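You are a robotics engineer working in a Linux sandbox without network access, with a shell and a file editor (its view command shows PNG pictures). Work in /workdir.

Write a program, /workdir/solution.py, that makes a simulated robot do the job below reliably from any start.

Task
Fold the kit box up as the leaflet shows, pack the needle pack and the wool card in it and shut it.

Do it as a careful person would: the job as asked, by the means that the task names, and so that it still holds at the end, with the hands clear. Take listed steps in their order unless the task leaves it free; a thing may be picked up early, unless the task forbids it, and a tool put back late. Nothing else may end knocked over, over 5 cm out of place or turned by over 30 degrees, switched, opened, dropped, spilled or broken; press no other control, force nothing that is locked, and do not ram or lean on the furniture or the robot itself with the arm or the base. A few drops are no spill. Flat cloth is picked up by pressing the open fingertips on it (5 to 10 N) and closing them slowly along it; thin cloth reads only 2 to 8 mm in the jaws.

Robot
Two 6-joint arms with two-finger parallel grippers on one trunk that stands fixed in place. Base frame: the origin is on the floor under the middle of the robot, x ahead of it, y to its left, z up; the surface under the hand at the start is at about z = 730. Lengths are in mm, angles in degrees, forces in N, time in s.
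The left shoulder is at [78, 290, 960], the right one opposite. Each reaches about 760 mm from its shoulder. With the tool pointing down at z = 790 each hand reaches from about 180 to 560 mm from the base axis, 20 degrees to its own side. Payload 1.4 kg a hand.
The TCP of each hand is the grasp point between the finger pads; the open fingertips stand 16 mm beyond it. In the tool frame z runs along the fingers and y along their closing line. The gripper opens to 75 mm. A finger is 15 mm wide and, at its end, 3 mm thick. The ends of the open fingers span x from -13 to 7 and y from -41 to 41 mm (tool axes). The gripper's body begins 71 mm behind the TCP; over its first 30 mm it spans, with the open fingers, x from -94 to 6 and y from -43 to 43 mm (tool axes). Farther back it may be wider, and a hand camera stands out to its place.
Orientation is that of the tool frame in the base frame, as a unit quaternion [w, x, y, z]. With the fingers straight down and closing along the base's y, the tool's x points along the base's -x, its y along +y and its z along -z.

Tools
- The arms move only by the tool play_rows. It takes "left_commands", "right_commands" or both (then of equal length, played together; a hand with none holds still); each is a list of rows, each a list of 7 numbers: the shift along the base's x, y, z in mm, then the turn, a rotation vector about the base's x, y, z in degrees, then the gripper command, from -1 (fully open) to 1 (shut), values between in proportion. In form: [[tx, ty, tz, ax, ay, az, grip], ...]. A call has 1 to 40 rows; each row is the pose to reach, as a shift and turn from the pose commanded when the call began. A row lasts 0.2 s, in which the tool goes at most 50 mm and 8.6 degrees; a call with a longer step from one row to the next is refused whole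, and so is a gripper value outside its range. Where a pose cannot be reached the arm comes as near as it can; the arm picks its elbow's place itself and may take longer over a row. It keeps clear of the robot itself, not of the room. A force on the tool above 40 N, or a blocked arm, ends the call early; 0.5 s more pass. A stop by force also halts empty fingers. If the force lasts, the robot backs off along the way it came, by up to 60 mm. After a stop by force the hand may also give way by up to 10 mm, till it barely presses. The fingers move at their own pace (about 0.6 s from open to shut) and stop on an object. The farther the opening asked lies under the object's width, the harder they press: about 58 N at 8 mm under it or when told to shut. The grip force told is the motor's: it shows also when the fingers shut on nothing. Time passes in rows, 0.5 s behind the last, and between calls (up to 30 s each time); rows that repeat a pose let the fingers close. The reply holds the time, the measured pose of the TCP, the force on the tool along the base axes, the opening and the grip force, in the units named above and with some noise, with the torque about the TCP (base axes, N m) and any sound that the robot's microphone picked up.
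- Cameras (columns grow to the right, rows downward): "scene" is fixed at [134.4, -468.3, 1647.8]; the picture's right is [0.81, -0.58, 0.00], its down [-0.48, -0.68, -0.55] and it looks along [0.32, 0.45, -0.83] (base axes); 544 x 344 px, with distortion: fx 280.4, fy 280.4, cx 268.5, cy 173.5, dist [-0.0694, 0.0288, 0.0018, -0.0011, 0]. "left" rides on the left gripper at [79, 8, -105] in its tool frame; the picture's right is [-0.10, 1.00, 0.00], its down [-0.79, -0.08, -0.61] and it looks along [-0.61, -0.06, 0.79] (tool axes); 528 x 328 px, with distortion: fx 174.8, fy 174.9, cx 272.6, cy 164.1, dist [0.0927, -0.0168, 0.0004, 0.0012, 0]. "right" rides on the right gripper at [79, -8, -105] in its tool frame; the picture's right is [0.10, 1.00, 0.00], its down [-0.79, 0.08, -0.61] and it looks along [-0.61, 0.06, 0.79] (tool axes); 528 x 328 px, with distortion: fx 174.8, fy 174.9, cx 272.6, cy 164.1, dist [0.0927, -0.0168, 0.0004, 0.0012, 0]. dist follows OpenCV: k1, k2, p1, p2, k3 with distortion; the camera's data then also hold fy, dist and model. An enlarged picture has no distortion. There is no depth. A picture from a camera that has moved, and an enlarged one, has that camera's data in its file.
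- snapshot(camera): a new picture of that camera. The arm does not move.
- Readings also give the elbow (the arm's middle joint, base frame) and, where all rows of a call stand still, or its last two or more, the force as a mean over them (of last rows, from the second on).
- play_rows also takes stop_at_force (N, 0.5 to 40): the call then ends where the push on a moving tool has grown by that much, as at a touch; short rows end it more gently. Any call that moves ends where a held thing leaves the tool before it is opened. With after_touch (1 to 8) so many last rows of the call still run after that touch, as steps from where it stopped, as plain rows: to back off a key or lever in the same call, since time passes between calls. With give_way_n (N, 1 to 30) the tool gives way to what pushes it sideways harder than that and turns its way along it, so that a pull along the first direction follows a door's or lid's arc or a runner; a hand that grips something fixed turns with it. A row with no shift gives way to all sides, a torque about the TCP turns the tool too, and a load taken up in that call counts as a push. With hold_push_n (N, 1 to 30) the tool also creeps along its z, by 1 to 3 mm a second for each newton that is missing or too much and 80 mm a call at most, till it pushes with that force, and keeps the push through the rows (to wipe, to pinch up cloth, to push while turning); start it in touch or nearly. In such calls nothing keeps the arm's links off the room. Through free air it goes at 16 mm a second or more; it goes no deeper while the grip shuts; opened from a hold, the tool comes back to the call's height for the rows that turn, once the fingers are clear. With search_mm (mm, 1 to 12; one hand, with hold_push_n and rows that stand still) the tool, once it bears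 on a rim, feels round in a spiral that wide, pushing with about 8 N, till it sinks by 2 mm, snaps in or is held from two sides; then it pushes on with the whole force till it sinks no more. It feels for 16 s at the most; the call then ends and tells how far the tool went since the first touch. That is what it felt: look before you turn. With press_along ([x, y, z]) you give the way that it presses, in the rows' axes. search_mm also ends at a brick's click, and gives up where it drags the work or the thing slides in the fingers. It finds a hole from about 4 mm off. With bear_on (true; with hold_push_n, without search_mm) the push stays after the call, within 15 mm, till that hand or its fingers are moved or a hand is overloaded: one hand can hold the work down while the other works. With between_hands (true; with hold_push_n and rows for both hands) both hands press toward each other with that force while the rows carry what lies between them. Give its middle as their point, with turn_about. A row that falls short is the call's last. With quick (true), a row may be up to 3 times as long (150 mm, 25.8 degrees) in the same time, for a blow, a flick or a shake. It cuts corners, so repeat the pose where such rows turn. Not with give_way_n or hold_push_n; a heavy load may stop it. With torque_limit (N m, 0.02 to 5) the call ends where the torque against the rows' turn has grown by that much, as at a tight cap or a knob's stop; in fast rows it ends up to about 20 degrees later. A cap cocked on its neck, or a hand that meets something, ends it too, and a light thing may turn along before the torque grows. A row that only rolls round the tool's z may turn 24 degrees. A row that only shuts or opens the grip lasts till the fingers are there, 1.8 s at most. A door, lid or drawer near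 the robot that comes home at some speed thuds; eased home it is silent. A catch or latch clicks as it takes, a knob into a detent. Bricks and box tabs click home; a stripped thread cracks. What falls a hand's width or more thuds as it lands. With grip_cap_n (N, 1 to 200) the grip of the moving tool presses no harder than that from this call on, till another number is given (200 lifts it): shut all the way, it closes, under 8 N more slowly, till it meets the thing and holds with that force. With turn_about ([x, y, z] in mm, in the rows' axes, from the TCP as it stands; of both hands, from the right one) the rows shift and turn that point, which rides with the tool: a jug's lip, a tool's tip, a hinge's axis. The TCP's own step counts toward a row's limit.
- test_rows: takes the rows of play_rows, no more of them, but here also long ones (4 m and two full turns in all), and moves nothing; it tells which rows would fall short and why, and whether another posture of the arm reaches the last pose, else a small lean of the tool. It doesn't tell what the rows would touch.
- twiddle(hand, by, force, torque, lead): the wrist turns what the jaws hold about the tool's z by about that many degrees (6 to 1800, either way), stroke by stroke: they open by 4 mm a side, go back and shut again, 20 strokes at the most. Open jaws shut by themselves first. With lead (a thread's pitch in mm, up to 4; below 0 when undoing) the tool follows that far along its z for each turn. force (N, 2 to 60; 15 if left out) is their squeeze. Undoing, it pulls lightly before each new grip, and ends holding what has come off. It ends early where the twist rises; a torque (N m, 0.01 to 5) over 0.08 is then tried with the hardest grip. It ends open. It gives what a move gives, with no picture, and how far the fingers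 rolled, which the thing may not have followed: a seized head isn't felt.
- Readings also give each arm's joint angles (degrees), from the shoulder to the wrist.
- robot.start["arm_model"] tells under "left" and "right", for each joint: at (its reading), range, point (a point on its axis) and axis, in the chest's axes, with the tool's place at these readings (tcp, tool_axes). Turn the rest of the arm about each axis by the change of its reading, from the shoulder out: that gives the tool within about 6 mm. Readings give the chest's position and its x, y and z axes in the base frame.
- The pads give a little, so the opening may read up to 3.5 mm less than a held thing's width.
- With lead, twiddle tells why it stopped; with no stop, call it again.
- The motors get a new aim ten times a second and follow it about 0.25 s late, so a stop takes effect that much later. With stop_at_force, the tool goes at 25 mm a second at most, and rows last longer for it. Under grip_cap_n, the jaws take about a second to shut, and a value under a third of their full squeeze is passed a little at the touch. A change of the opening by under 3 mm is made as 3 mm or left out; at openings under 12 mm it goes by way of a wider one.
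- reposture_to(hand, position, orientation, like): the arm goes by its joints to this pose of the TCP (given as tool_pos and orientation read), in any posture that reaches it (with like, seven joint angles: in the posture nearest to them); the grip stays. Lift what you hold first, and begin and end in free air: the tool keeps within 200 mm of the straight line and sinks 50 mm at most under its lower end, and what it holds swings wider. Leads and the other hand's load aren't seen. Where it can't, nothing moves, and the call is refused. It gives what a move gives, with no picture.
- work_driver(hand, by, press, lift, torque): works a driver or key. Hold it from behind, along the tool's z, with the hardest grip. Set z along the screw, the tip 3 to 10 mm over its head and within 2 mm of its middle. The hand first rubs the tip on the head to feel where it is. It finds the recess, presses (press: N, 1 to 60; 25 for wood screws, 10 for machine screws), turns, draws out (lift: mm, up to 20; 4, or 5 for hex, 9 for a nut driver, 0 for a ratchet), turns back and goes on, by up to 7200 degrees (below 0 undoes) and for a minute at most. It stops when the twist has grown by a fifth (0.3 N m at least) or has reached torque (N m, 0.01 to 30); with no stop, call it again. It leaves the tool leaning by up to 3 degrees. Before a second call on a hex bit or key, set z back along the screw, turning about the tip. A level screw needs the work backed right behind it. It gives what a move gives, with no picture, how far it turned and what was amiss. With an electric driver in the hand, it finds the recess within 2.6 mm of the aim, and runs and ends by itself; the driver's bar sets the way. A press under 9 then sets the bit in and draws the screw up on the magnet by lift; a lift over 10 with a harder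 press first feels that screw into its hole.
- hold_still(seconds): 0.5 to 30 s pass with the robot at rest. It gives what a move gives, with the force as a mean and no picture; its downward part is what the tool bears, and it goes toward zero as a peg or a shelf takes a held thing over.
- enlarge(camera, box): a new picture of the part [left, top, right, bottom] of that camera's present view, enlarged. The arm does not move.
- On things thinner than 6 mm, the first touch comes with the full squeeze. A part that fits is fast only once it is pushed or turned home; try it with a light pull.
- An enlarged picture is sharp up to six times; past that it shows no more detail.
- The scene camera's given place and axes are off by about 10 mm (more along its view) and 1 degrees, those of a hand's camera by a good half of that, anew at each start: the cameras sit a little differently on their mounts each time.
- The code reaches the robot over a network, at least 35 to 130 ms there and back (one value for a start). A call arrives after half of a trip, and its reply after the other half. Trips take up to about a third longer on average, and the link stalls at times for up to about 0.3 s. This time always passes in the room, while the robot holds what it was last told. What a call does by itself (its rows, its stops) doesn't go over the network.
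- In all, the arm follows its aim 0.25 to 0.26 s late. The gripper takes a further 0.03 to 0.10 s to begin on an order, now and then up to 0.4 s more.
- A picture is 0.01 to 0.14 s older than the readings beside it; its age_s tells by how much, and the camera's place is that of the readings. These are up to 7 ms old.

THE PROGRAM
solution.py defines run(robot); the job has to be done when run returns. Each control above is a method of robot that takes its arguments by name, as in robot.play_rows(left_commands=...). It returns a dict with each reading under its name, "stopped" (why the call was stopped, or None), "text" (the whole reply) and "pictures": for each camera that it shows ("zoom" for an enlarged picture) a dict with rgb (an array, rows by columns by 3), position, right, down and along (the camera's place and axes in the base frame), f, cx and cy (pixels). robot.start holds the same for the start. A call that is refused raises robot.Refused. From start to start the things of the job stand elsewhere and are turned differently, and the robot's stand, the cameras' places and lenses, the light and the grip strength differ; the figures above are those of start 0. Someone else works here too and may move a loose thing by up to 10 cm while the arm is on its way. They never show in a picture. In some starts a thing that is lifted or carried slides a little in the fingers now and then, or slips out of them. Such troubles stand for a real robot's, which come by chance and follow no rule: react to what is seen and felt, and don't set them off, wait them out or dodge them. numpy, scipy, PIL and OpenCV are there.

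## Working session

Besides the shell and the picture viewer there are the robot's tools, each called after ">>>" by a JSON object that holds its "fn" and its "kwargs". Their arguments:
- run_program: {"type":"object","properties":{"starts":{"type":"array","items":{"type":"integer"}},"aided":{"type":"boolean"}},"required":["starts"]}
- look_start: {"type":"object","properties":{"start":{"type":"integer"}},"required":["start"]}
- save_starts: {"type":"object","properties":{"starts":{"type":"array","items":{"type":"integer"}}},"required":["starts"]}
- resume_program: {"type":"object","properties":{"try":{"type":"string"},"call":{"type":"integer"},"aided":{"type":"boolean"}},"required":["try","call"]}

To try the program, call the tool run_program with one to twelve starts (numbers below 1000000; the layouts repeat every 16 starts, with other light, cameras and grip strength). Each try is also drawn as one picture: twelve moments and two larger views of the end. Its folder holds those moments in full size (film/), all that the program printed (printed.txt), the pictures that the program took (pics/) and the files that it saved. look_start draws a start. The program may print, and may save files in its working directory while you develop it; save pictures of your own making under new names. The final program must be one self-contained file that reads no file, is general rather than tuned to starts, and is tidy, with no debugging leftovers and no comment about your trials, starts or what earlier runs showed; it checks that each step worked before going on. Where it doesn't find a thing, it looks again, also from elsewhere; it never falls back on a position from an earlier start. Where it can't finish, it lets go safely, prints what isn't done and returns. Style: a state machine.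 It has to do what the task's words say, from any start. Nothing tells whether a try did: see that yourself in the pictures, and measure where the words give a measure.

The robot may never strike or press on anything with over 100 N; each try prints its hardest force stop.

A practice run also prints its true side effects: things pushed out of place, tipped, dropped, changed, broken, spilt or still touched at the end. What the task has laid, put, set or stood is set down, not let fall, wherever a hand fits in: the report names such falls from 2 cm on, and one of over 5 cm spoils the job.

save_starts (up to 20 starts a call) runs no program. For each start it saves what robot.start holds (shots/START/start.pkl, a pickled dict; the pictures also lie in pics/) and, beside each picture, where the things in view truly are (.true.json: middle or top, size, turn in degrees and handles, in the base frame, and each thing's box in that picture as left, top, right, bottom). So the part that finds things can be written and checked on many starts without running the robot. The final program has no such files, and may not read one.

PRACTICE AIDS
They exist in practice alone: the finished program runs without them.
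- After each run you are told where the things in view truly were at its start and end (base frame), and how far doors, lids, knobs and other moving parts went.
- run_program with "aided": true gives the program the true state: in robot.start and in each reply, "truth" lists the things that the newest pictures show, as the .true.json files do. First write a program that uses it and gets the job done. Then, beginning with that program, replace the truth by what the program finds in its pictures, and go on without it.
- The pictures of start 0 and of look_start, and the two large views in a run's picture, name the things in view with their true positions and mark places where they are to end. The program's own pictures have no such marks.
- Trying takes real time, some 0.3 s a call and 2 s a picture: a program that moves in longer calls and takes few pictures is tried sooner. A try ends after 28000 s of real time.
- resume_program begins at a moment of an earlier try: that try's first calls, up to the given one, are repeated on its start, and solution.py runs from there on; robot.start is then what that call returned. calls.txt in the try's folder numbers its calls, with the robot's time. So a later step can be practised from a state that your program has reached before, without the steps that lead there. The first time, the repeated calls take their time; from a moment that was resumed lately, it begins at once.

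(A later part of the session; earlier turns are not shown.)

```bash
cd /workdir; cat src/f_fold.py
```

```text
# ---------------------------------------------------------------- handling the card

def astride(crease, roll, tilt, camera_side):
    """The tool with its jaws across a crease, leant out over the flap by roll and along the crease by tilt."""
    along = np.cross(Z, crease.out)
    return turn(along * roll) @ leaning(along * np.sign(along @ camera_side), tilt)


class Stroke:
    """One finger stands on the card inside a crease; the other takes the flap's edge and rolls it over.

    A low flap only comes up part of the way. A high one is then squeezed on to the peak angle.
    """

    def __init__(self, flap, side, tilt, roll, peak, widest, load):
        length, start = flap.length, max(flap.angle, 0)
        low = start < 18
        self.flap, self.side, self.tilt, self.load, self.cap = flap, side, tilt, load, 15 if low else 13
        self.foot = min(length, (64 if start < 25 else 61) - length * cosd(max(0, start - 3)), 10 + start, widest)
        self.roll = roll = min(roll, asind((length - 9) / self.foot))
        first, squeeze, self.way = -3 if low else 0, 14 if low else 9, []
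        for angle in np.linspace(first, roll, int((roll - first) / 7) + 2):
            rise = min(length, length * sind(start) + self.foot * sind(angle))
            span = np.sqrt(length ** 2 - rise ** 2) + self.foot * cosd(angle) + 1.5
            self.way.append(self.stand(angle, span).but(width=span - squeeze))
        self.opened = self.stand(first, min(OPEN, self.way[0].width + squeeze + 13))
        bearing_on = [self.opened]
        if low:
            self.opened, self.way[0] = (aim.about(aim.point * (1, 0, 1)) for aim in (self.opened, self.way[0]))
            touching = self.way[0].but(width=self.way[0].width + squeeze)
            bearing_on = [self.opened.but(force=-load / 2 * Z), touching.but(force=-load / 2 * Z), touching]
        self.landing = [[self.opened.but(-3 * Z, force=(0, 0, 0)), self.opened.but(force=-load / 3 * Z)],
                        *[[aim] for aim in bearing_on]]
        self.released = self.stand(roll, OPEN)
        self.clear = self.stand(min(roll, 25), OPEN).but(55 * Z, force=(0, 0, 0))
        self.peak, self.closing = roll + asind(rise / length), []
        if rise > length * sind(55):
            self.peak = min(peak, roll + 94 + asind((self.foot * cosd(roll) - 2.4) / length))
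            last = (self.foot * sind(self.peak) + 1.5 + 3 * sind(roll) * cosd(self.peak)) / sind(self.peak - roll)
            self.closing = [self.stand(roll, width) for width in np.linspace(self.way[-1].width, last, 3)[1:]]

    def stand(self, roll, width):
        R, inward = astride(self.flap, -roll, self.tilt, self.side), -self.flap.out
        return Aim(self.flap.point + self.foot * inward + (CARD / 2 + 3 * sind(max(roll, 0))) * Z, R, width,
                   fingertip(R, inward, width, self.tilt), -self.load * Z)


def sweeping(flap, R, angle, moment):
    """The back of the shut fingers on a standing flap: on its edge till it is upright, and then on its face."""
    point, radius = fingertip(R, -flap.out, 7), flap.length - 11
    if angle < 90:
        point, radius = fingertip(R, -flap.out, 10) - 11 * Z, flap.length
    return Aim(flap.face(angle, radius), R, 0, point, moment / radius * flap.normal(angle))


def along_flap(flap, side, slope, tilt, depth):
    """The shut fingers on a flap of this slope, so deep from its edge."""
    return Aim(flap.at(slope, flap.length - depth), astride(flap, 90 - slope, tilt, side), 0)


def lid_way(box, goal, depth, push, pull):
    """Holding the flap of the lid, take the back wall from one angle to another. The pull keeps the lid straight."""
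    way = []
    for stage in (box.toward(goal, share) for share in np.linspace(0, 1, 9)[1:]):
        flap, lid = stage.flap("lid flap", -15 * stage.away), stage.flap("lid")
        aim = along_flap(flap, -stage.away, np.clip(flap.angle, 58, 90), 15, depth)
        way.append(aim.but(force=push * lid.normal(lid.angle) + pull * lid.radial(lid.angle)))
    return way


def side_grip(box, facing, lean):
    """The shut fingers on the near side of the tray, leant toward its front."""
    side, back = box.crease(box.pair("side")[1]), box.frames["floor"][0][:, 1]
    along = back * sind(lean) - side.radial(side.angle) * cosd(lean)
    return Aim(side.at(side.angle, 30), tool_axes(along, facing * back), 0)


def pull_way(box, shift, depth, slope):
    """Holding the inner wall, draw the front wall up against the ears."""
    way, start = [], box.angles["front wall"]
    for t in np.linspace(0, 1, 13)[1:]:
        angle = start + (90 - start) * t
        folded = box.but({"front wall": angle})
        inner, wall = folded.flap("inner wall", shift), folded.flap("front wall")
        R = astride(inner, (90 - slope) * (1 - t) - 10 * t, 0, -box.away)
        way.append(Aim(inner.point, R, 0, TIP + (inner.length - depth) * Z,
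                       (0.5 + 4.3 * t) * wall.normal(angle) - 3.5 * (1 - t) * wall.radial(angle)))
    return way


def carry_way(box, shift):
    """With one open finger, bring the front wall upright and the inner wall over the ears."""
    rest, top, inner = (box.angles[name] for name in FRONT)
    way = []
    for wall, more_top, more_inner, push in ((rest, 0, 0, 0), (65, 3, 2, 1), (78, 8, 4, 2), (88, 15, 8, 2.5),
                                             (88, 25, 15, 3), (88, 41, 25, 3.5), (88, 90, 90, 4)):
        angles = wall, min(top + more_top, 92), min(inner + more_inner, max(inner, 50))
        flap = box.but(dict(zip(FRONT, angles))).flap("inner wall", shift)
        R = astride(flap, 40, 0, -box.away)
        way.append(Aim(flap.face(flap.angle, 28), R, 46, fingertip(R, box.back, 48), push * flap.normal(flap.angle)))
    return way


def lid_push(box, back_wall, lid, push=0.0, pull=0.0):
    """The shut fingertips on the outside of the lid, at these angles of the back wall and of the lid."""
    flap = box.but({"back wall": back_wall, "lid": lid}).flap("lid")
    R = astride(flap, max(114 - flap.angle, 15), 0, -box.away)
    return Aim(flap.face(flap.angle, 65), R, 0, fingertip(R, -flap.out, 5),
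               push * flap.normal(flap.angle) + pull * flap.radial(flap.angle))


def cup(box, lean, depth=None, out=0.0, force=(0, 0, 0), width=13):
    """The jaws astride the top of the front wall, so that the inner finger is a ramp for the lid's flap."""
    R, depth = leaning(-box.away, lean, -box.back), depth or width * sind(lean)
    return Aim(box.place(0, -78 - out, 54 - depth), R, width, fingertip(R, -box.back, width), force)


class Folder(Mover):
    """The handgrips that fold the box. Each leaves in the model the angles that it should have made."""

    stopped_strokes = 0   # in a row

    @property
    def lid_hand(self):
        return nearer_hand(self.box.back)

    @property
    def front_hand(self):
        return other(self.lid_hand)

    def press(self, hand, aim, force, yielding=False):
        """Come down on the card and bear on it."""
        self.travel(hand, aim.but(8 * Z), yielding)
        self.settle(hand, within=2)
        self.move(hand, aim.but(-3 * Z), aim.but(force=-force * Z), stride=6)

    def hold(self, hand, places, work, force):
        """Hold the box down at one of these places, as far as may be from the other hand's work."""
        arm, busy, options = self.arms[hand], np.vstack([bulk(other(hand), aim) for aim in work]), []
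        for place, side, lean in product(places, range(-90, 91, 30), (0, 15, 30, 42)):
            R = leaning(heading(bearing(arm_foot(hand) - place) + side), lean)
            aim = Aim(place, R, 0, fingertip(R, X, 0, lean))
            loaded = aim.but(force=-force * Z)
            room = arm.room([loaded, aim.but(80 * Z)])
            if room > 3:
                walls = self.box.standing[self.box.standing[:, 2] > place[2] + 6]
                free = min(gap(bulk(hand, aim), busy), 60) + 3 * min(clearance(hand, aim, walls), 8)
                options.append((free + 0.3 * min(room, 30) - 0.1 * lean - 3 * arm.bearable(loaded)[2], aim))
        self.press(hand, best(options, "hold the box down"), force, yielding=True)

    def work(self, hand, *aims, stride=10, swing=6, **options):
        """Move one hand while the other, which holds the box down, takes up its push."""
        hold, path = self.arms[other(hand)].aim, self.arms[hand].path(aims, stride, swing)
        counter = [hold.but(force=(*-0.7 * aim.force[:2], hold.force[2])) for aim in path]
        self.move_both({hand: path, other(hand): counter}, stride=50, swing=9, **options)

    def slide(self, goal, load=14):
        """Bear on the card with both hands, and slide it to another place. The fingers slip by about a tenth."""
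        stages, ways = [self.box.toward(goal, share) for share in np.linspace(0, 1.12, 5)], {}
        front = (-30, 0, 25) if self.box.angles["front wall"] > 10 else (-130, -90, -50, -10)
        for hand, spots in ((self.front_hand, front), (self.lid_hand, (230, 195, 160))):
            options = []
            for spot, across, side, lean in product(spots, (0, -35), range(-90, 91, 30), (0, 15, 30)):
                places = [box.place(across, spot, CARD) for box in stages]
                R = leaning(heading(bearing(arm_foot(hand) - places[2]) + side), lean)
                way = [Aim(place, R, 0, fingertip(R, X, 0, lean)) for place in places]
                room = self.arms[hand].room([aim.but(lift * Z) for aim in way[::2] for lift in (-20, 60)])
                if room > 3:
                    free = min(clearance(hand, aim, box.standing) for aim, box in zip(way[::2], stages[::2]))
                    apart = [gap(bulk(hand, a), bulk(other(hand), b)) for a, b in zip(way, ways.get(other(hand), ()))]
                    options.append((min(room, 25) + 3 * min(free, 8) + min([50, *apart]) + 0.1 * abs(spot - 80)
                                    + 0.2 * across - 0.05 * abs(side) - 0.1 * lean, way))
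            ways[hand] = best(options, "slide the box")
        for hand, way in ways.items():
            self.press(hand, way[0], load)
        pull = {hand: 0.3 * load * unit(way[-1].place - way[0].place + 1e-3 * X) for hand, way in ways.items()}
        self.move_both({hand: [aim.but(force=pull[hand] - load * Z) for aim in way[1:]] for hand, way in ways.items()},
                       stride=10)
        for _ in range(4):
            lags = {hand: (way[-1].place - self.arms[hand].place(way[-1].point)) * (1, 1, 0)
                    for hand, way in ways.items()}
            if all(lags[hand] @ unit(pull[hand]) < 4 for hand in HANDS):
                break
            for hand, lag in lags.items():
                pull[hand] += lag / max(8, np.linalg.norm(lag) / 1.2)
            self.move_both({hand: [way[-1].but(force=pull[hand] - load * Z)] for hand, way in ways.items()})
        for arm in self.arms.values():
            arm.rest()
        self.move_both({hand: [arm.aim, arm.aim.but(20 * Z)] for hand, arm in self.arms.items()})
        self.box = goal

    def plan_stroke(self, name, hands, spots, peak, widest):
        """The hand and the stroke that fold a crease farthest within the arms' limits; lighter after a stopped one."""
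        options, press = [], 23 - 2.5 * (self.stopped_strokes % 3)
        for spot in spots:
            flap = self.box.but({"lid": 0}).flap(name, spot)
            along = np.cross(Z, flap.out)
            others = self.box.standing[np.linalg.norm(np.cross(self.box.standing - flap.point, along), axis=1) > 83]
            rolls = (45, 39, 33, 28) if flap.angle >= 27 else (33, 28)
            for hand, facing, tilt, roll in product(hands, (1, -1), (0, 15, 28), rolls):
                arm, stroke = self.arms[hand], Stroke(flap, facing * along, tilt, roll, peak, widest, press)
                loaded = [stroke.opened, stroke.way[len(stroke.way) // 2], stroke.way[-1], stroke.released]
                free = [stroke.opened.but(55 * Z, force=(0, 0, 0)), stroke.clear]
                if stroke.closing and stroke.roll > peak - 95:
                    continue
                if min(arm.joints(aim)[1] for aim in loaded + free) > 0:
                    room, load = arm.room(loaded + free), min(-arm.bearable(aim)[2] for aim in loaded)
                    free_way = min(clearance(hand, aim, others) for aim in (stroke.opened, stroke.released))
                    options.append((8 * min(room, 4) + 0.1 * min(room, 20) + stroke.roll + 0.5 * stroke.peak
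                                    - 0.2 * tilt + 2 * load + 2 * min(free_way, 5), (hand, stroke)))
        return best(options, f"fold the {name}")

    def roll_over(self, hand, stroke):
        """The loaded part of a stroke: from just above the card till the jaws are open again."""
        for aims in stroke.landing:
            self.move(hand, *aims, stride=9, grip_cap_n=stroke.cap)
        for first in range(-1, len(stroke.way), 2):
            self.move(hand, *stroke.way[max(first, 0):first + 2], swing=2.5, grip_cap_n=stroke.cap)
        for aim in stroke.closing:
            self.move(hand, aim, swing=8, grip_cap_n=24)
        self.wait(3 if stroke.closing else 1)
        for load in (0.55 * stroke.load, 2):
            self.move(hand, stroke.released.but(force=-load * Z))

    def stroke(self, name, hands, spots, peak, widest=np.inf):
        """Fold a level crease by one stroke, and measure it."""
        hand, stroke = self.plan_stroke(name, hands, spots, peak, widest)
        self.park(other(hand))
        self.approach(hand, stroke.opened.but(6 * Z, force=(0, 0, 0)), within=1.2)
        self.stopped_strokes += 1
        try:
            self.roll_over(hand, stroke)
        finally:
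            self.move(hand, stroke.released.but(8 * Z, force=(0, 0, 0)))
            self.move(hand, stroke.clear)
        self.stopped_strokes, before = 0, self.box.angles[name]
        self.box = self.box.but({name: max(before, springback(stroke.peak))})
        self.look(hand, [name], guesses=[{name: before}] if stroke.closing else [])

    def sweep_side(self, name, force):
        """Turn a half raised side over onto the floor and press it there, so that it springs back upright."""
        box, options = self.box, []
        for hand, along, facing, tilt in product(HANDS, (-25, 0, 25), (1, -1), (0, 12, 24)):
            arm, flap = self.arms[hand], box.flap(name, along * box.back)
            R = astride(flap, 0, tilt, facing * box.back)
            way = [sweeping(flap, R, angle, min(4 * (angle - flap.angle), 35 + 1.65 * angle))
                   for angle in np.linspace(flap.angle, 140, 14)]
            before = way[0].but(14 * flap.out)
            pressed = sweeping(flap, R, 148, 0).but(force=-force * (Z + 0.22 * flap.out))
            if min(arm.joints(aim)[1] for aim in (before.but(50 * Z), pressed)) > 3:
                score = min(arm.room([before, *way[::4], pressed]), 12) - 3 * arm.bearable(pressed)[2] - 0.3 * tilt
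                options.append((score + 0.05 * along * (1 if hand == self.lid_hand else -1),
                                (hand, flap, before, way, pressed)))
        hand, flap, before, way, pressed = best(options, f"fold the {name}")
        self.travel(hand, self.above(hand, before))
        self.hold(other(hand), [box.place(0, -150 if hand == self.lid_hand else 160, CARD)], way[::4], 12)
        self.approach(hand, before)
        for part in (way[:5], way[5:10], way[10:], [pressed]):
            self.move(hand, *part, stride=10)
        self.wait(4)
        self.box = box.but({name: 90, **{ear: -22 for ear in CREASES if PANELS[ear][0] == name}})
        back = [sweeping(flap, before.R, angle, 3 * (angle - 88)) for angle in (140, 125, 110, 95, 88)]
        self.move(hand, *back, back[-1].but(14 * flap.out), stride=15)
        self.lift(hand, 40)
        self.lift(other(hand), 40)
        return hand

    def ear_way(self, hand, name, peak):
        """The poses that take an ear from above and turn it in, with the camera on the side that suits the arm."""
        side, start = PANELS[name][0], self.box.angles[name]
        box = self.box.but({side: np.clip(self.box.angles[side], 80, 89)})
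        crease, axis = box.crease(name), box.crease(side).radial(box.angles[side])
        options = []
        for ahead, (facing, radius) in product(range(0, 61, 10), ((-1, 43), (1, 47))):
            way = [Aim(crease.at(angle, radius) + 6 * axis, tool_axes(-axis, facing * crease.radial(angle)), 0)
                   for angle in np.linspace(start + ahead, peak, 16)]
            aside = max(0, crease.length * sind(ahead) - 22)
            way.insert(0, way[0].but(-aside * crease.normal(start + ahead), width=min(40 + ahead, OPEN)))
            options.append((min(self.arms[hand].room(way), 4), way))
        return best(options, f"fold the {name}")

    def fold_ear(self, hand, name, peak):
        way = self.ear_way(hand, name, peak)
        self.approach(hand, way[0].but(-28 * way[0].R[:, 2]))
        self.move(hand, way[0], stride=14)
        self.move(hand, way[1].but(width=12))
        if self.grip(hand, 0, cap=30) > 1:
            self.move(hand, *way[1:], swing=8)
            self.wait(5)
            turned = [np.linalg.norm(rotvec(aim.R @ way[-1].R.T)) for aim in way]
            self.move(hand, *[aim for aim, angle in zip(way[:0:-1], turned[:0:-1]) if angle < 68], swing=8)
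            self.box = self.box.but({name: springback(peak)})
        self.let_go(hand, 20, 35)

    def take_flap(self, hand, flap, slope, tilt, *holding):
        """Take a lifted flap by its faces while the other hand holds the box. Gives how deep the jaws hold it, or 0."""
        arm, side = self.arms[hand], -self.box.away
        edge, along = flap.face(flap.angle, flap.length), flap.radial(slope)
        spare = 7 if edge[2] < TABLE + 35 else 12
        overlap = min(max(20 - flap.length + (edge - flap.point) @ along, 15),
                      (edge[2] - TABLE - 10 * cosd(slope)) / sind(slope))
        width = overlap * np.tan(np.radians(slope - flap.angle)) + 2 * spare + 7
        first = along_flap(flap, side, slope, tilt, 0).but(
            place=edge - overlap * along + (width / 2 - spare) * flap.normal(slope), width=width)
        before = first.but((overlap + 8) * along)
        self.travel(hand, self.above(hand, before))
        self.hold(other(hand), *holding)
        self.approach(hand, before)
        self.move(hand, first, stride=12)
        self.settle(hand, within=4)
        if self.grip(hand, 0, cap=20) <= 1:
            return 0
        depth = overlap
        if arm.width < 5:
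            depth = np.clip(flap.length - (arm.place()[2] - flap.point[2]) / sind(slope), overlap - 4, overlap + 12)
        self.move(hand, along_flap(flap, side, slope, tilt, depth), stride=10, grip_cap_n=40)
        self.grip(hand, 0, cap=200)
        return depth

    def pull_front(self, hand):
        """Take the lifted inner wall, and with it bend the front wall up."""
        box, shift = self.box, -20 * self.box.away
        flap, places = box.flap("inner wall", shift), [box.place(x, 45, CARD) for x in (-15, 0, 15)]
        slope = min(flap.angle + 30, 90)
        depth = self.take_flap(hand, flap, slope, 0, places, pull_way(box, shift, 20, slope), 15)
        if depth:
            way = pull_way(box, shift, depth, slope)
            for part in (way[:4], way[4:8], way[8:]):
                self.move(hand, *part, stride=12)
            self.wait(4)
            self.move(hand, *[aim.but(force=aim.force * k) for aim, k in zip(way[10:5:-1], (0.7, 0.5, 0.3, 0.1, 0))])
            self.box = box.but({"front wall": 49, "inner wall": 26})
        self.let_go(hand, 36)
        self.lift(other(hand), 70)

    def bend_wall_top(self, hand):
        """Clamp the inner wall and the wall top together, and bend the crease below them.

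        A clamp that has caught the front wall too is dragged along by it, and is then set again less deep.
        """
        box, arm = self.box, self.arms[hand]
        wall, slope = box.flap("front wall", -5 * box.away), box.angles["front wall"] + box.angles["wall top"]
        slope += 0.87 * box.angles["inner wall"]
        angles = np.linspace(slope, wall.angle + 81, 4)[1:]

        def clamp(angle, short, width=0, down=0):
            R = astride(wall, 90 - angle, 15, -box.away)
            return Aim(wall.at(wall.angle, wall.length), R, width, TIP + short * Z, -down * Z)

        def bends(short):
            for angle in angles:
                self.move(hand, clamp(angle, short, down=4))
                if -arm.miss()[0] @ box.back > 13:
                    return False
            return True

        before = clamp(slope, 0, 28).but(66 * wall.radial(slope))
        self.travel(hand, self.above(hand, before))
        self.hold(other(hand), [box.place(0, 170, CARD)], [clamp(angle, 0) for angle in angles], 15)
        self.approach(hand, before)
        for short in (0, 2.5, 5, 7.5):
            self.move(hand, clamp(slope, short, 28), stride=15)
            self.settle(hand, within=1.2)
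            if self.grip(hand, 0, cap=40) < 1:
                break
            if bends(short):
                self.wait(2)
                self.move(hand, clamp(wall.angle + 51, short, down=1))
                self.box = box.but({"front wall": wall.angle - 7, "wall top": 41, "inner wall": 16})
                break
            self.move(hand, clamp(slope + 10, short))
            self.grip(hand, 28)
        self.let_go(hand, 26, 65)
        self.lift(other(hand), 40)

    def lock_front(self, hand):
        """Carry the inner wall over the ears, squeeze it against the front wall, and drag it down till its tabs click.

        Where the tabs stick short of their slots, the jaws take it again lower down; where they stay out, higher up.
        """
        box, shift = self.box, -20 * self.box.away
        wall = box.flap("front wall", shift)

        def squeeze(height, width, lean=0, push=0.0, down=0.0):
            R = astride(wall, lean, 0, -box.away)
            return Aim(wall.face(90, height - CARD / 2), R, width, fingertip(R, -box.back, width),
                       push * box.back - down * Z)

        way, steps = [squeeze(20, 40)], [(20, 17, 0, 1, 0)]
        if wall.angle < 78:
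            way = carry_way(box, shift)
            steps = [(32, 50, 28, 4.5, 1.5), (30, 47, 15, 4.5, 1.8), (24, 43, 4, 4, 2.5), (17, 37, 0, 3, 3.5),
                     (12, 29, 0, 2, 4), (11, 20, 0, 2, 3)]
        before = way[0].but(-15 * box.back)
        self.travel(hand, self.above(hand, before))
        self.hold(other(hand), [box.place(x, 50, CARD) for x in (-15, 0, 15)], [*way, squeeze(12, 20)], 16)
        self.approach(hand, before)
        for aim in way:
            self.work(hand, aim)
        for _ in range(4):
            for step in steps:
                self.work(hand, squeeze(*step), grip_cap_n=25)
            self.work(hand, squeeze(steps[-1][0], 10, push=1, down=1).but(width=0), grip_cap_n=200)
            self.wait(1)
            for cap in (200, 5):
                self.work(hand, squeeze(7, 10, push=1, down=9).but(width=0), grip_cap_n=cap)
            self.wait(1)
            self.work(hand, squeeze(11, 10, push=1).but(width=0))
            if self.clicks >= 2:
                break
            steps = [(14, 34, 0, 2.5, 0), (7, 34, 0, 2.5, 2.5), (7, 22, 0, 2, 2.5)]
            if self.arms[hand].width < 11.5:
                steps = [(10, 17, 0, 1, 0), (25, 17, 0, 1, 0)]
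        self.work(hand, squeeze(11, 10).but(width=30), grip_cap_n=200)
        self.box = box.but(LOCKED)
        self.let_go(hand, 30, 65)
        self.lift(other(hand), 70)

    def press_wall_top(self, hand, across):
        """Push the tabs of the inner wall home in their slots."""
        self.box = self.box.but(LOCKED)
        self.press(hand, Aim(self.box.place(across, -70, 56), leaning(-self.box.back, 0), 0), 27)
        self.wait(1)
        self.lift(hand)

    def raise_lid(self, hand):
        """Take the lid by its lifted flap, and with it bend the back wall upright."""
        box, upright = self.box, self.box.but({"back wall": 91, "lid": 9})
        flap, places = box.flap("lid flap", -15 * box.away), [box.place(x, -10, CARD) for x in (-15, 0, 15)]
        depth = self.take_flap(hand, flap, max(flap.angle, 58), 15, places, lid_way(box, upright, 20, 0, 0), 12)
        if depth:
            self.move(hand, *lid_way(box, upright, depth, 1.2, 4), stride=20)
            self.wait(4)
            self.box = box.but({"back wall": 42, "lid flap": box.angles["lid flap"] - 12})
            self.move(hand, *lid_way(upright, self.box, depth, 0, 2), stride=20)
        self.let_go(hand, 36)
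        self.lift(other(hand), 70)

    def lead(self, goal):
        """Take the locked tray by its near side, and draw it along, or rock it onto its lid or back."""
        sag = 0 if self.box.angles["tipped"] else 0.1
        eased, options = goal.but({"tipped": (1 - sag) * goal.angles["tipped"]}), []
        for hand, facing, lean in product(HANDS, (1, -1), (0, 15, 30)):
            way = [side_grip(self.box.toward(eased, share), facing, lean) for share in np.linspace(0, 1, 5)]
            before, after = (aim.but(-40 * aim.R[:, 2], width=30) for aim in (way[0], way[-1]))
            room = self.arms[hand].room([before, *way, after])
            if room > 3:
                space = clearance(hand, way[0], self.box.rim[0][RIM_PANEL >= list(PANELS).index("lid")])
                options.append((min(room, 25) - 0.1 * lean + 3 * min(space, 5), (hand, before, way)))
        hand, before, way = best(options, "take the tray by its side")
        self.park(other(hand))
        self.approach(hand, before, within=3)
        self.move(hand, way[0].but(width=30), stride=14)
        if self.grip(hand, 0, cap=25) > 1:
            self.move(hand, *[aim.but(force=-Z) for aim in way[1:]], stride=12, swing=4)
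            self.box = goal
        self.let_go(hand, 30, 40)

    def shut_lid(self, hand):
        """Push the lid over while the other hand holds the front wall and leads the flap in behind it.

        Where that hand slips off the wall, or a wing lands on a side, the lid is let back.
        """
        box, guide = self.box, other(hand)
        rest, lid = box.angles["back wall"] + 4, box.angles["lid"]
        way = [lid_push(box, rest, lid)]
        self.travel(hand, way[0].but(30 * box.back - 70 * way[0].R[:, 2]))
        self.move(hand, way[0].but(30 * box.back))
        self.travel(guide, self.above(guide, cup(box, 42, 5.7, 12)))
        for width in (0, 13):   # jaws that have last opened do not squeeze what they touch
            self.grip(guide, width, cap=200)
        self.travel(guide, cup(box, 42, 5.7, 12))
        self.settle(guide, hand, within=1.2)
        self.move(guide, cup(box, 42, 5.7, -2.5), stride=8)
        self.move(guide, cup(box, 42, 10, -2))
        self.move(guide, cup(box, 42, force=1.2 * box.back - 10 * Z))
        self.move(hand, way[0])
        for wall, angle, push, pull, lean, down in (
                (62, 3, 0.7, 0, 42, 10), (88, 12, 1.9, 0, 42, 10), (90, 25, 2, 0.6, 42, 10), (90, 38, 2, 1.1, 42, 10),
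                (90, 50, 2.2, 1.2, 42, 7), (90, 62, 2.6, 1.2, 42, 7), (90, 63, 3.5, 1, 32, 5), (90, 66, 7, 1, 20, 4),
                (90, 72, 13, 0, 20, 3), (90, 78, 13, -1, 23, 2), (90, 82, 11, -1, 28, 2), (90, 84, 6, -1, 47, 0)):
            way.append(lid_push(box, max(wall, rest), max(angle, lid), push, pull))
            counter = 1.2 * box.back - down * Z - 0.8 * way[-1].force * (1, 1, 0)
            self.move_both({hand: way[-1:], guide: [cup(box, lean, force=counter)]}, stride=12)
            if angle < 63 and (self.arms[guide].miss()[0][2] > 11 or self.arms[hand].miss()[0][2] < -12):
                self.move(hand, *[aim.but(force=(0, 0, 0)) for aim in way[::-1]], stride=20)
                raise Trouble("the lid does not go in")
        ramp = self.arms[guide].aim
        self.move(guide, ramp.but(-35 * ramp.R[:, 2], force=(0, 0, 0)))
        self.move(hand, lid_push(box, 90, 89, 6))
        self.wait(2)
        self.box = box.but(SHUT)
        self.lift(hand, 50)

    def press_lid(self, hand):
        self.approach(hand, lid_push(self.box, self.box.angles["back wall"], self.box.angles["lid"] - 8))
        self.move(hand, lid_push(self.box, 90, 89, 10))
        self.wait(2)
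        self.box = self.box.but(SHUT)
        self.lift(hand, 50)

    def push_box(self, by):
        """Push the shut box away from the robot, with the back of the fingers on its near side."""
        box, options = self.box, []
        side = box.flap(box.pair("side")[1])
        for hand, facing, tilt in product(HANDS, (1, -1), (0, 12, 24)):
            touching = sweeping(side, astride(side, 0, tilt, facing * box.back), 90, 0)
            way = [touching.but(shift * box.away) for shift in (-20, by, by - 15)]
            room = self.arms[hand].room([way[0].but(50 * Z), *way])
            if room > 3:
                options.append((min(room, 20) - 0.3 * tilt, (hand, way)))
        hand, way = best(options, "push the box")
        self.approach(hand, way[0], within=3)
        self.move(hand, *way[1:], stride=8)
        self.box = Box(*box.place(by, 0)[:2], box.yaw, box.angles)
        self.lift(hand)
```

```bash
cd /workdir; cat src/e_move.py src/b_arm.py
```

```text
# ---------------------------------------------------------------- getting about and looking

GAZE = vec(-sind(18), 0, cosd(18))   # the middle of what the fingers leave free of the picture
LOOKOUTS = [(hand, x, y) for x, y in ((300, 180), (330, 430), (420, 120), (450, 350)) for hand in HANDS]


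def fingertip(R, toward, width, tilt=0):
    """The tool point at the end of the pad of the finger that lies toward a direction; if tilted, its low corner."""
    return vec(6 * np.sign(tilt), np.sign(R[:, 1] @ toward) * width / 2, 16)


def leaning(camera_side, lean, toward=None):
    """The tool pointing down, with its wrist leant toward a direction (by default the camera's side)."""
    toward = camera_side if toward is None else toward
    return turn(np.cross(Z, toward) * lean) @ tool_axes(-Z, camera_side)


def clearance(hand, aim, points):
    balls = bulk(hand, aim)[:-5]
    return np.min(cdist(balls[:, :3], points) - balls[:, 3:], initial=100)


def best(options, what):
    """The choice with the highest score among (score, choice) pairs."""
    if not options:
        raise Trouble(f"no way was found to {what}")
    return max(options, key=lambda option: option[0])[1]


class Mover(Body):
    """Free moves round the box, and pictures that keep its model true."""

    def __init__(self, robot):
        super().__init__(robot)
        self.box = None
        self.table_edge, self.far_limit = -np.inf, np.inf
        self.framing = {}

    def balls(self, hand):
        return bulk(hand, self.arms[hand].aim)

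    def holding(self, hand):
        return self.arms[hand].aim.force.any()

    def above(self, hand, aim, margin=20):
        """The aim, lifted till the hand and its load pass over the box and over low things."""
        load = [(*(aim.tcp + aim.R @ ball[:3]), ball[3]) for ball in self.carrying]
        balls = np.vstack([bulk(hand, aim)[:-5], *load])
        lift = np.max(TABLE + (0 if load else 45) + balls[:, 3] - balls[:, 2])
        if self.box:
            cloud = self.box.airspace
            reach = (balls[:, 3:] + margin) ** 2 - cdist(balls[:, :2], cloud[:, :2], "sqeuclidean")
            lift = max(lift, np.max(np.where(reach > 0, cloud[:, 2] + np.sqrt(abs(reach)) - balls[:, 2:3], 0)))
        return aim.but(max(lift, 0) * Z)

    def route(self, hand, aim):
        """Up, across by the joints, and down to an aim. The arm draws in where it gets no higher as it is."""
        arm, options = self.arms[hand], []
        start, end = (arm.reachable(self.above(hand, a.about(TIP).but(force=(0, 0, 0))))
                      for a in (arm.aim.but(width=max(arm.aim.width, aim.width)), aim))
        q0, q1 = arm.joints(start)[0], arm.joints(end)[0]
        count = int(max(abs(q1 - q0).max() / 7, np.linalg.norm(end.place - start.place) / 30)) + 2
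        for bow in (0, 50, 100, 150):
            across = [arm.aim_at(q, start.width) for q in np.linspace(q0, q1, count)]
            across = [a.but(bow * min(1, 2.5 * t, 2.5 - 2.5 * t) * unit((arm_foot(hand) - a.place) * (1, 1, 0)))
                      for a, t in zip(across, np.linspace(0, 1, count))]
            heights = np.maximum([self.above(hand, a).place[2] for a in across], min(start.place[2], end.place[2]))
            heights = np.minimum(np.maximum.accumulate(heights), np.maximum.accumulate(heights[::-1])[::-1])
            way = [arm.reachable(a.but((heights[max(i - 1, 0):i + 2].max() - a.place[2]) * Z))
                   for i, a in enumerate(across)]
            lack = sum(self.above(hand, a, 14).place[2] - a.place[2] for a in way)
            options.append((-lack - bow / 20, [a.but(width=aim.width) for a in way]))
            if lack < 3:
                break
        return [start.but(width=arm.aim.width), *best(options, "get across"), end, aim]

    def travel(self, hand, aim, yielding=False):
        """Go to an aim through free air. The other hand makes way first, unless it holds the box."""
        arm = self.arms[hand]
        if arm.unsure:
            self.lift(hand, 30)
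            arm.regain()
        way = self.route(hand, aim)
        if not yielding and not self.holding(other(hand)):
            if min(gap(bulk(hand, step), self.balls(other(hand))) for step in way) < 25:
                self.park(other(hand))
        arm.trim[:] = 0
        self.move(hand, *way, aim, stride=40, swing=7.5)
        if arm.unsure:
            arm.regain()
            self.move(hand, aim)

    def park(self, hand):
        place = arm_foot(hand) * (1, 1.6, 1) + 190 * X
        aim = Aim(place - 15 * Z, leaning(unit(arm_foot(hand) - place), 0), OPEN)
        if np.linalg.norm(self.arms[hand].place() - aim.place) > 30:
            self.travel(hand, aim, yielding=True)

    def approach(self, hand, aim, within=2.0):
        self.travel(hand, aim)
        self.settle(hand, within=within)

    def lift(self, hand, by=40):
        arm = self.arms[hand]
        eased = arm.aim.but(force=(0, 0, 0))
        self.move(hand, eased, arm.reachable(eased.but(by * Z)))

    def let_go(self, hand, width=30, by=45):
        """Open the jaws and draw them back along the fingers."""
        arm = self.arms[hand]
        self.move(hand, arm.aim.but(force=(0, 0, 0), width=width))
        self.move(hand, arm.reachable(arm.aim.but(-by * arm.aim.R[:, 2])))

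    def picture(self, hand, table_edge=-np.inf):
        picture = self.robot.snapshot(camera=hand)["pictures"][hand]
        view = View(self.arms[hand], picture, self.balls(other(hand)), table_edge)
        if self.arms[hand].width > OPEN - 3:
            self.framing[hand] = view
        return view

    def lookout(self, hand, x, y):
        """A picture from high above the table."""
        self.travel(hand, Aim(vec(x, y if hand == "left" else -y, 970), leaning(-X, 10), OPEN))
        return self.picture(hand, self.table_edge)

    def viewpoints(self, hand, target, distance):
        """The free poses from which a hand's camera faces a target."""
        arm, home, aims = self.arms[hand], bearing(arm_foot(hand) - target), []
        holder = self.balls(other(hand)) if self.holding(other(hand)) else None
        for side, lean, roll in product(range(-105, 106, 35), (-15, 5, 25, 42), (-28, 0, 28)):
            R = turn(heading(home + side) * roll) @ leaning(heading(home + side), lean)
            aim = Aim(target, R, OPEN, HAND_CAMERA + distance * GAZE).about(TIP)
            if arm.room([aim]) > 4:
                aim = self.above(hand, aim, 30)
                balls = bulk(hand, aim)
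                if (arm.room([aim]) > 4 and trunk_gap(hand, balls) > 20
                        and np.max(balls[:-5, 0] + balls[:-5, 3]) < self.far_limit
                        and (holder is None or gap(balls, holder) > 35)):
                    aims.append(aim)
        return aims

    def foresee(self, hand, fit, aims):
        return fit.foresee([self.framing[hand].imagined(aim) for aim in aims], self.balls(other(hand)), self.table_edge)

    def look(self, hand, folded=(), touched=(), guesses=()):
        """Measure where the box lies, the creases that were just folded, and those that may have shifted a little.

        Guesses are other sets of angles that may have come about; the second view is chosen to show the first of
        them. A crease that shows poorly keeps its expected angle, unless the pictures speak against it.
        """
        arm, views, tried = self.arms[hand], [], []
        creases = {**dict.fromkeys(touched, 6.0), **dict.fromkeys(folded, 25.0)}
        rivals = [self.box.but(guess) for guess in guesses]
        if self.box.angles["back wall"] > 25 > self.box.angles["lid"]:
            creases = {"back wall": 4.0, "lid": 3.0, **creases}
            rivals.append(self.box.but({"tipped": 1 - self.box.angles["tipped"]}))
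        wanted = vec(1, 1, 0.4, *[1.2 if name in folded else 4 for name in creases])
        fit = Fit(views, self.box, creases)
        if not self.holding(other(hand)):
            self.park(other(hand))
        for count in range(5):
            foreseen = Fit([], rivals[0], creases) if guesses and count == 1 else fit
            box = foreseen.box
            target = 0.3 * box.place(0, 0) + 0.7 * np.mean([box.middle(name) for name in folded or ["floor"]], axis=0)
            aims = self.viewpoints(hand, target, 240) or self.viewpoints(hand, target, 360)
            aims = [aim for aim in aims if all(abs(arm.joints(aim)[0] - q).max() > 12 for q in tried)] or aims
            if not aims:
                break
            options = [(-np.sum((doubt / wanted) ** 2) - 0.004 * abs(arm.joints(aim)[0] - arm.q).max(), aim)
                       for aim, (doubt, _) in zip(aims, self.foresee(hand, foreseen, aims))]
            self.travel(hand, best(options, "look at the box"))
            views.append(self.picture(hand, self.table_edge))
            tried.append(arm.q)
            fit = Fit(views, self.box, creases).search().refine()
            for rival in (Fit(views, self.box, creases), *[Fit(views, box, creases).search() for box in rivals]):
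                if rival.refine().share > fit.share + 0.04 and rival.count > 0.9 * fit.count:
                    fit = rival
            if not fit.is_sound():
                views = views[-1:]
                fit = Fit(views, find_moved(views, [self.box, *rivals]), creases).search().refine()
            if fit.is_sound() and fit.count > 40:
                doubts, expected = np.sqrt(np.diag(fit.covariance)), fit.prior.angles
                self.box = fit.box.but(expected)
                if len(views) > 2 or len(views) > bool(folded) and np.all(doubts < 2 * wanted):
                    self.box = fit.box.but({name: expected[name] for name, change, doubt
                                            in zip(creases, fit.values[3:], doubts[3:]) if abs(change) < 2 * doubt > 6})
                    return
        self.box = find_lost([self.lookout(*post) for post in LOOKOUTS], self.box)
        raise Trouble("the box does not show as it should")


# ---------------------------------------------------------------- motion

TIP = vec(0, 0, 16)
OPEN = 75.0
LAG_ALLOWED, LAG_PER_NEWTON = 44.0, 4.0


class Aim:
    """A true pose for one point of the tool, an opening, and a force to exert with that point."""

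    def __init__(self, place, R, width=None, point=TIP, force=(0, 0, 0)):
        self.place, self.R, self.width = np.asarray(place, float), R, width
        self.point, self.force = np.asarray(point, float), np.asarray(force, float)

    @property
    def tcp(self):
        return self.place - self.R @ self.point

    def but(self, shift=(0, 0, 0), **changes):
        new = Aim(**{**vars(self), **changes})
        new.place = new.place + shift
        return new

    def about(self, point):
        return self.but(place=self.tcp + self.R @ point, point=point)

    def steps_to(self, goal, stride, swing):
        start = self.about(goal.point)
        rotation = rotvec(goal.R @ start.R.T)
        count = int(np.ceil(max(np.linalg.norm(goal.place - start.place) / stride, np.linalg.norm(rotation) / swing,
                                np.linalg.norm(goal.force - start.force) / 5, 1e-6)))
        width = start.width if goal.width is None else goal.width
        return [Aim(start.place + (goal.place - start.place) * t, turn(rotation * t) @ start.R, width, goal.point,
                    start.force + (goal.force - start.force) * t) for t in np.arange(1, count + 1) / count]


class Arm:
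    """One arm: how its readings relate to the truth, and what it was last told."""

    def __init__(self, hand, reply):
        self.hand = hand
        self.errors = np.zeros(18)   # joint zeros, the foot's shift and turn, the camera's shift and turn
        self.command = read_pose(reply, hand)
        self.q = inverse(hand, *self.command)[0]
        self.play = 0.0
        self.drift = np.zeros(6)
        self.trim = np.zeros(6)
        self.unsure = False          # after a stop, the commanded pose is known only roughly
        self.read(reply)
        self.aim = Aim(*self.pose(), self.width, np.zeros(3))

    def read(self, reply):
        self.reading = read_pose(reply, self.hand)
        q = inverse(self.hand, *self.reading)[0]
        self.play = np.clip(self.play + (q[0] - self.q[0]) / BASE_PLAY, -1, 1)
        self.q, self.width = q, float(reply[self.hand + "_width"])

    def true_pose(self, q, play, errors):
        p, R, _ = forward(self.hand, q + errors[:6] - BASE_PLAY * play * np.eye(6)[0])
        foot, tilt = arm_foot(self.hand), turn(errors[9:12])
        return foot + errors[6:9] + tilt @ (p - foot), tilt @ R

    def pose(self):
        return self.true_pose(self.q, self.play, self.errors)

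    def place(self, point=TIP):
        p, R = self.pose()
        return p + R @ point

    def joints(self, aim):
        foot, tilt = arm_foot(self.hand), turn(self.errors[9:12])
        q, room = inverse(self.hand, foot + tilt.T @ (aim.tcp - foot - self.errors[6:9]), tilt.T @ aim.R)
        q = q - self.errors[:6]
        return q, min(room, joint_room(q))

    def room(self, aims):
        """How far these aims are from the limits of the joints and from the trunk, also as commanded."""
        least = np.inf
        for aim in aims:
            q, room = self.joints(aim)
            if room < 0:
                return room
            if aim.force.any():
                q = q + give(self.hand, q, aim.point, self.bearable(aim))
            least = min(least, room, joint_room(q), trunk_gap(self.hand, cover(*forward(self.hand, q), aim.width)))
        return least

    def aim_at(self, q, width):
        return Aim(*self.true_pose(q, 0, self.errors), width, np.zeros(3)).about(TIP)

    def reachable(self, aim):
        """The aim, or one near it that is within the limits of the joints and off the trunk."""
        for _ in range(12):
            q, room = self.joints(aim)
            if room < 3:
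                q[2] = max(q[2], FOREARM_BEND + 14)
                q = np.clip(q, JOINT_RANGE[:, 0] + 3, JOINT_RANGE[:, 1] - 3)
                aim = self.aim_at(q, aim.width)
            if trunk_gap(self.hand, cover(*forward(self.hand, q), aim.width)) > 16:
                break
            aim = aim.but(8 * X + 5 * Z)
        return aim

    def bearable(self, aim):
        """As much of an aim's force as the arm exerts before its lag makes it count as blocked."""
        q = self.joints(aim)[0]
        beyond = forward(self.hand, q + give(self.hand, q, aim.point, aim.force))[0] - forward(self.hand, q)[0]
        excess = np.linalg.norm(beyond) - LAG_PER_NEWTON * np.linalg.norm(aim.force)
        return aim.force * LAG_ALLOWED / max(LAG_ALLOWED, excess)

    def rest(self):
        """Take the measured pose as the aim."""
        self.aim = Aim(*self.pose(), self.aim.width, np.zeros(3))
        self.trim[:] = self.drift[:] = 0

    def regain(self):
        """In free air, tell the commanded pose from the reading."""
        self.command, self.unsure = forward(self.hand, self.q + FRICTION_LAG * self.drift)[:2], False

    def path(self, aims, stride=30, swing=6):
        steps = [self.aim]
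        for aim in aims:
            steps += steps[-1].steps_to(aim, stride, swing)
        return steps[1:]

    def order(self, aim):
        """The pose to command so that friction and the soft joints leave the tool at the aim."""
        q = self.joints(aim)[0]
        self.drift = np.clip(self.drift + (q - self.joints(self.aim)[0]) / 0.15, -1, 1)
        self.aim = aim
        lead = FRICTION_LAG * self.drift + self.trim
        lead[0] += BASE_PLAY * self.drift[0]
        if aim.force.any():
            lead += give(self.hand, q, aim.point, self.bearable(aim))
        return forward(self.hand, q + lead)[:2]

    def miss(self):
        p, R = self.pose()
        return self.aim.place - p - R @ self.aim.point, rotvec(self.aim.R @ R.T)

    def correct(self):
        lag = self.joints(self.aim)[0] - self.q
        lag[0] += BASE_PLAY * self.play
        off = abs(lag) > vec(0.07, 0.08, 0.1, 0.2, 0.2, 0.3)
        self.drift[off] = np.sign(lag[off])
        self.trim[off] = np.clip(self.trim + lag, -2.5, 2.5)[off]


class Body:
    """Both arms, moved along true poses."""

    def __init__(self, robot):
        self.robot = robot
        self.arms = {hand: Arm(hand, robot.start) for hand in HANDS}
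        self.carrying = []   # balls, in the tool frame, that cover what a hand carries
        self.clicks = 0

    def take(self, reply):
        self.clicks += sum(line.count("click") for line in reply["text"].splitlines() if line.startswith("heard"))
        for arm in self.arms.values():
            arm.read(reply)
        return reply

    def move(self, hand, *aims, **options):
        self.move_both({hand: aims}, **options)

    def move_both(self, aims, stride=30, swing=6, **options):
        paths = {hand: self.arms[hand].path(way, stride, swing) for hand, way in aims.items()}
        for hand, path in paths.items():
            if min(self.arms[hand].joints(aim)[1] for aim in path) < -2:
                raise Trouble(f"the {hand} hand cannot reach a pose that it needs")
        count = max(map(len, paths.values()))
        for first in range(0, count, 20):
            self.play({hand: [path[min(i, len(path) - 1)] for i in range(first, min(first + 20, count))]
                       for hand, path in paths.items()}, options)

    def play(self, paths, options):
        """One call of rows. Card that slips from between the jaws is no reason to stop."""
        arms = [self.arms[hand] for hand in paths]
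        poses, steps_done = [[arm.command for arm in arms]], []
        rows = {arm.hand + "_commands": [] for arm in arms}
        for index, aims in enumerate(zip(*paths.values())):
            goals = [arm.order(aim) for arm, aim in zip(arms, aims)]
            steps = [(p - p0, rotvec(R @ R0.T)) for (p0, R0), (p, R) in zip(poses[-1], goals)]
            parts = 1 + int(max(max(np.linalg.norm(d) / 48, np.linalg.norm(r) / 8.4) for d, r in steps))
            for t in np.arange(1, parts + 1) / parts:
                steps_done.append(index)
                for arm, (p0, R0), (d, r) in zip(arms, poses[-1], steps):
                    row = [*(p0 + d * t - arm.command[0]), *rotvec(turn(r * t) @ R0 @ arm.command[1].T),
                           np.clip(1 - 2 * arm.aim.width / OPEN, -1, 1)]
                    rows[arm.hand + "_commands"].append([float(v) for v in row])
            poses.append(goals)
        reply = self.take(self.robot.play_rows(**rows, **options))
        stopped, short = reply["stopped"], re.findall(r"short by ([\d.]+) mm", reply["text"])
        for arm, goal in zip(arms, poses[-1]):
            arm.command = goal
            arm.unsure |= bool(short)
        if stopped:
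            for arm in self.arms.values():
                arm.command, arm.unsure = arm.reading, True
            if "left the tool" in stopped and not self.carrying:
                row = re.search(r"row (\d+)", stopped)
                first = steps_done[min(int(row.group(1)), len(steps_done)) - 1] if row else -1
                rest = {hand: path[first:] for hand, path in paths.items()}
                count = len(rest[arms[0].hand])
                return self.play({hand: rest.get(hand, [arm.aim] * count) for hand, arm in self.arms.items()
                                  if hand in rest or arm.aim.force.any()}, options)
            for arm in self.arms.values():
                arm.rest()
            raise Trouble("the robot stopped a move")
        if max(map(float, short), default=0) > 20:
            raise Trouble("a move fell short")

    def settle(self, *hands, within=1.0):
        """Work off what the tool trails its aim by, in free air."""
        for _ in range(4):
            late = [self.arms[hand] for hand in hands
                    if any(np.linalg.norm(m) > within * k for m, k in zip(self.arms[hand].miss(), (1, 0.8)))]
            if not late:
                return
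            for arm in late:
                arm.correct()
            self.play({arm.hand: [arm.aim] for arm in late}, {})

    def grip(self, hand, width, cap=None):
        options = {} if cap is None else {"grip_cap_n": cap}
        self.move(hand, self.arms[hand].aim.but(width=width), **options)
        return self.arms[hand].width

    def wait(self, seconds):
        self.take(self.robot.hold_still(seconds=seconds))
```

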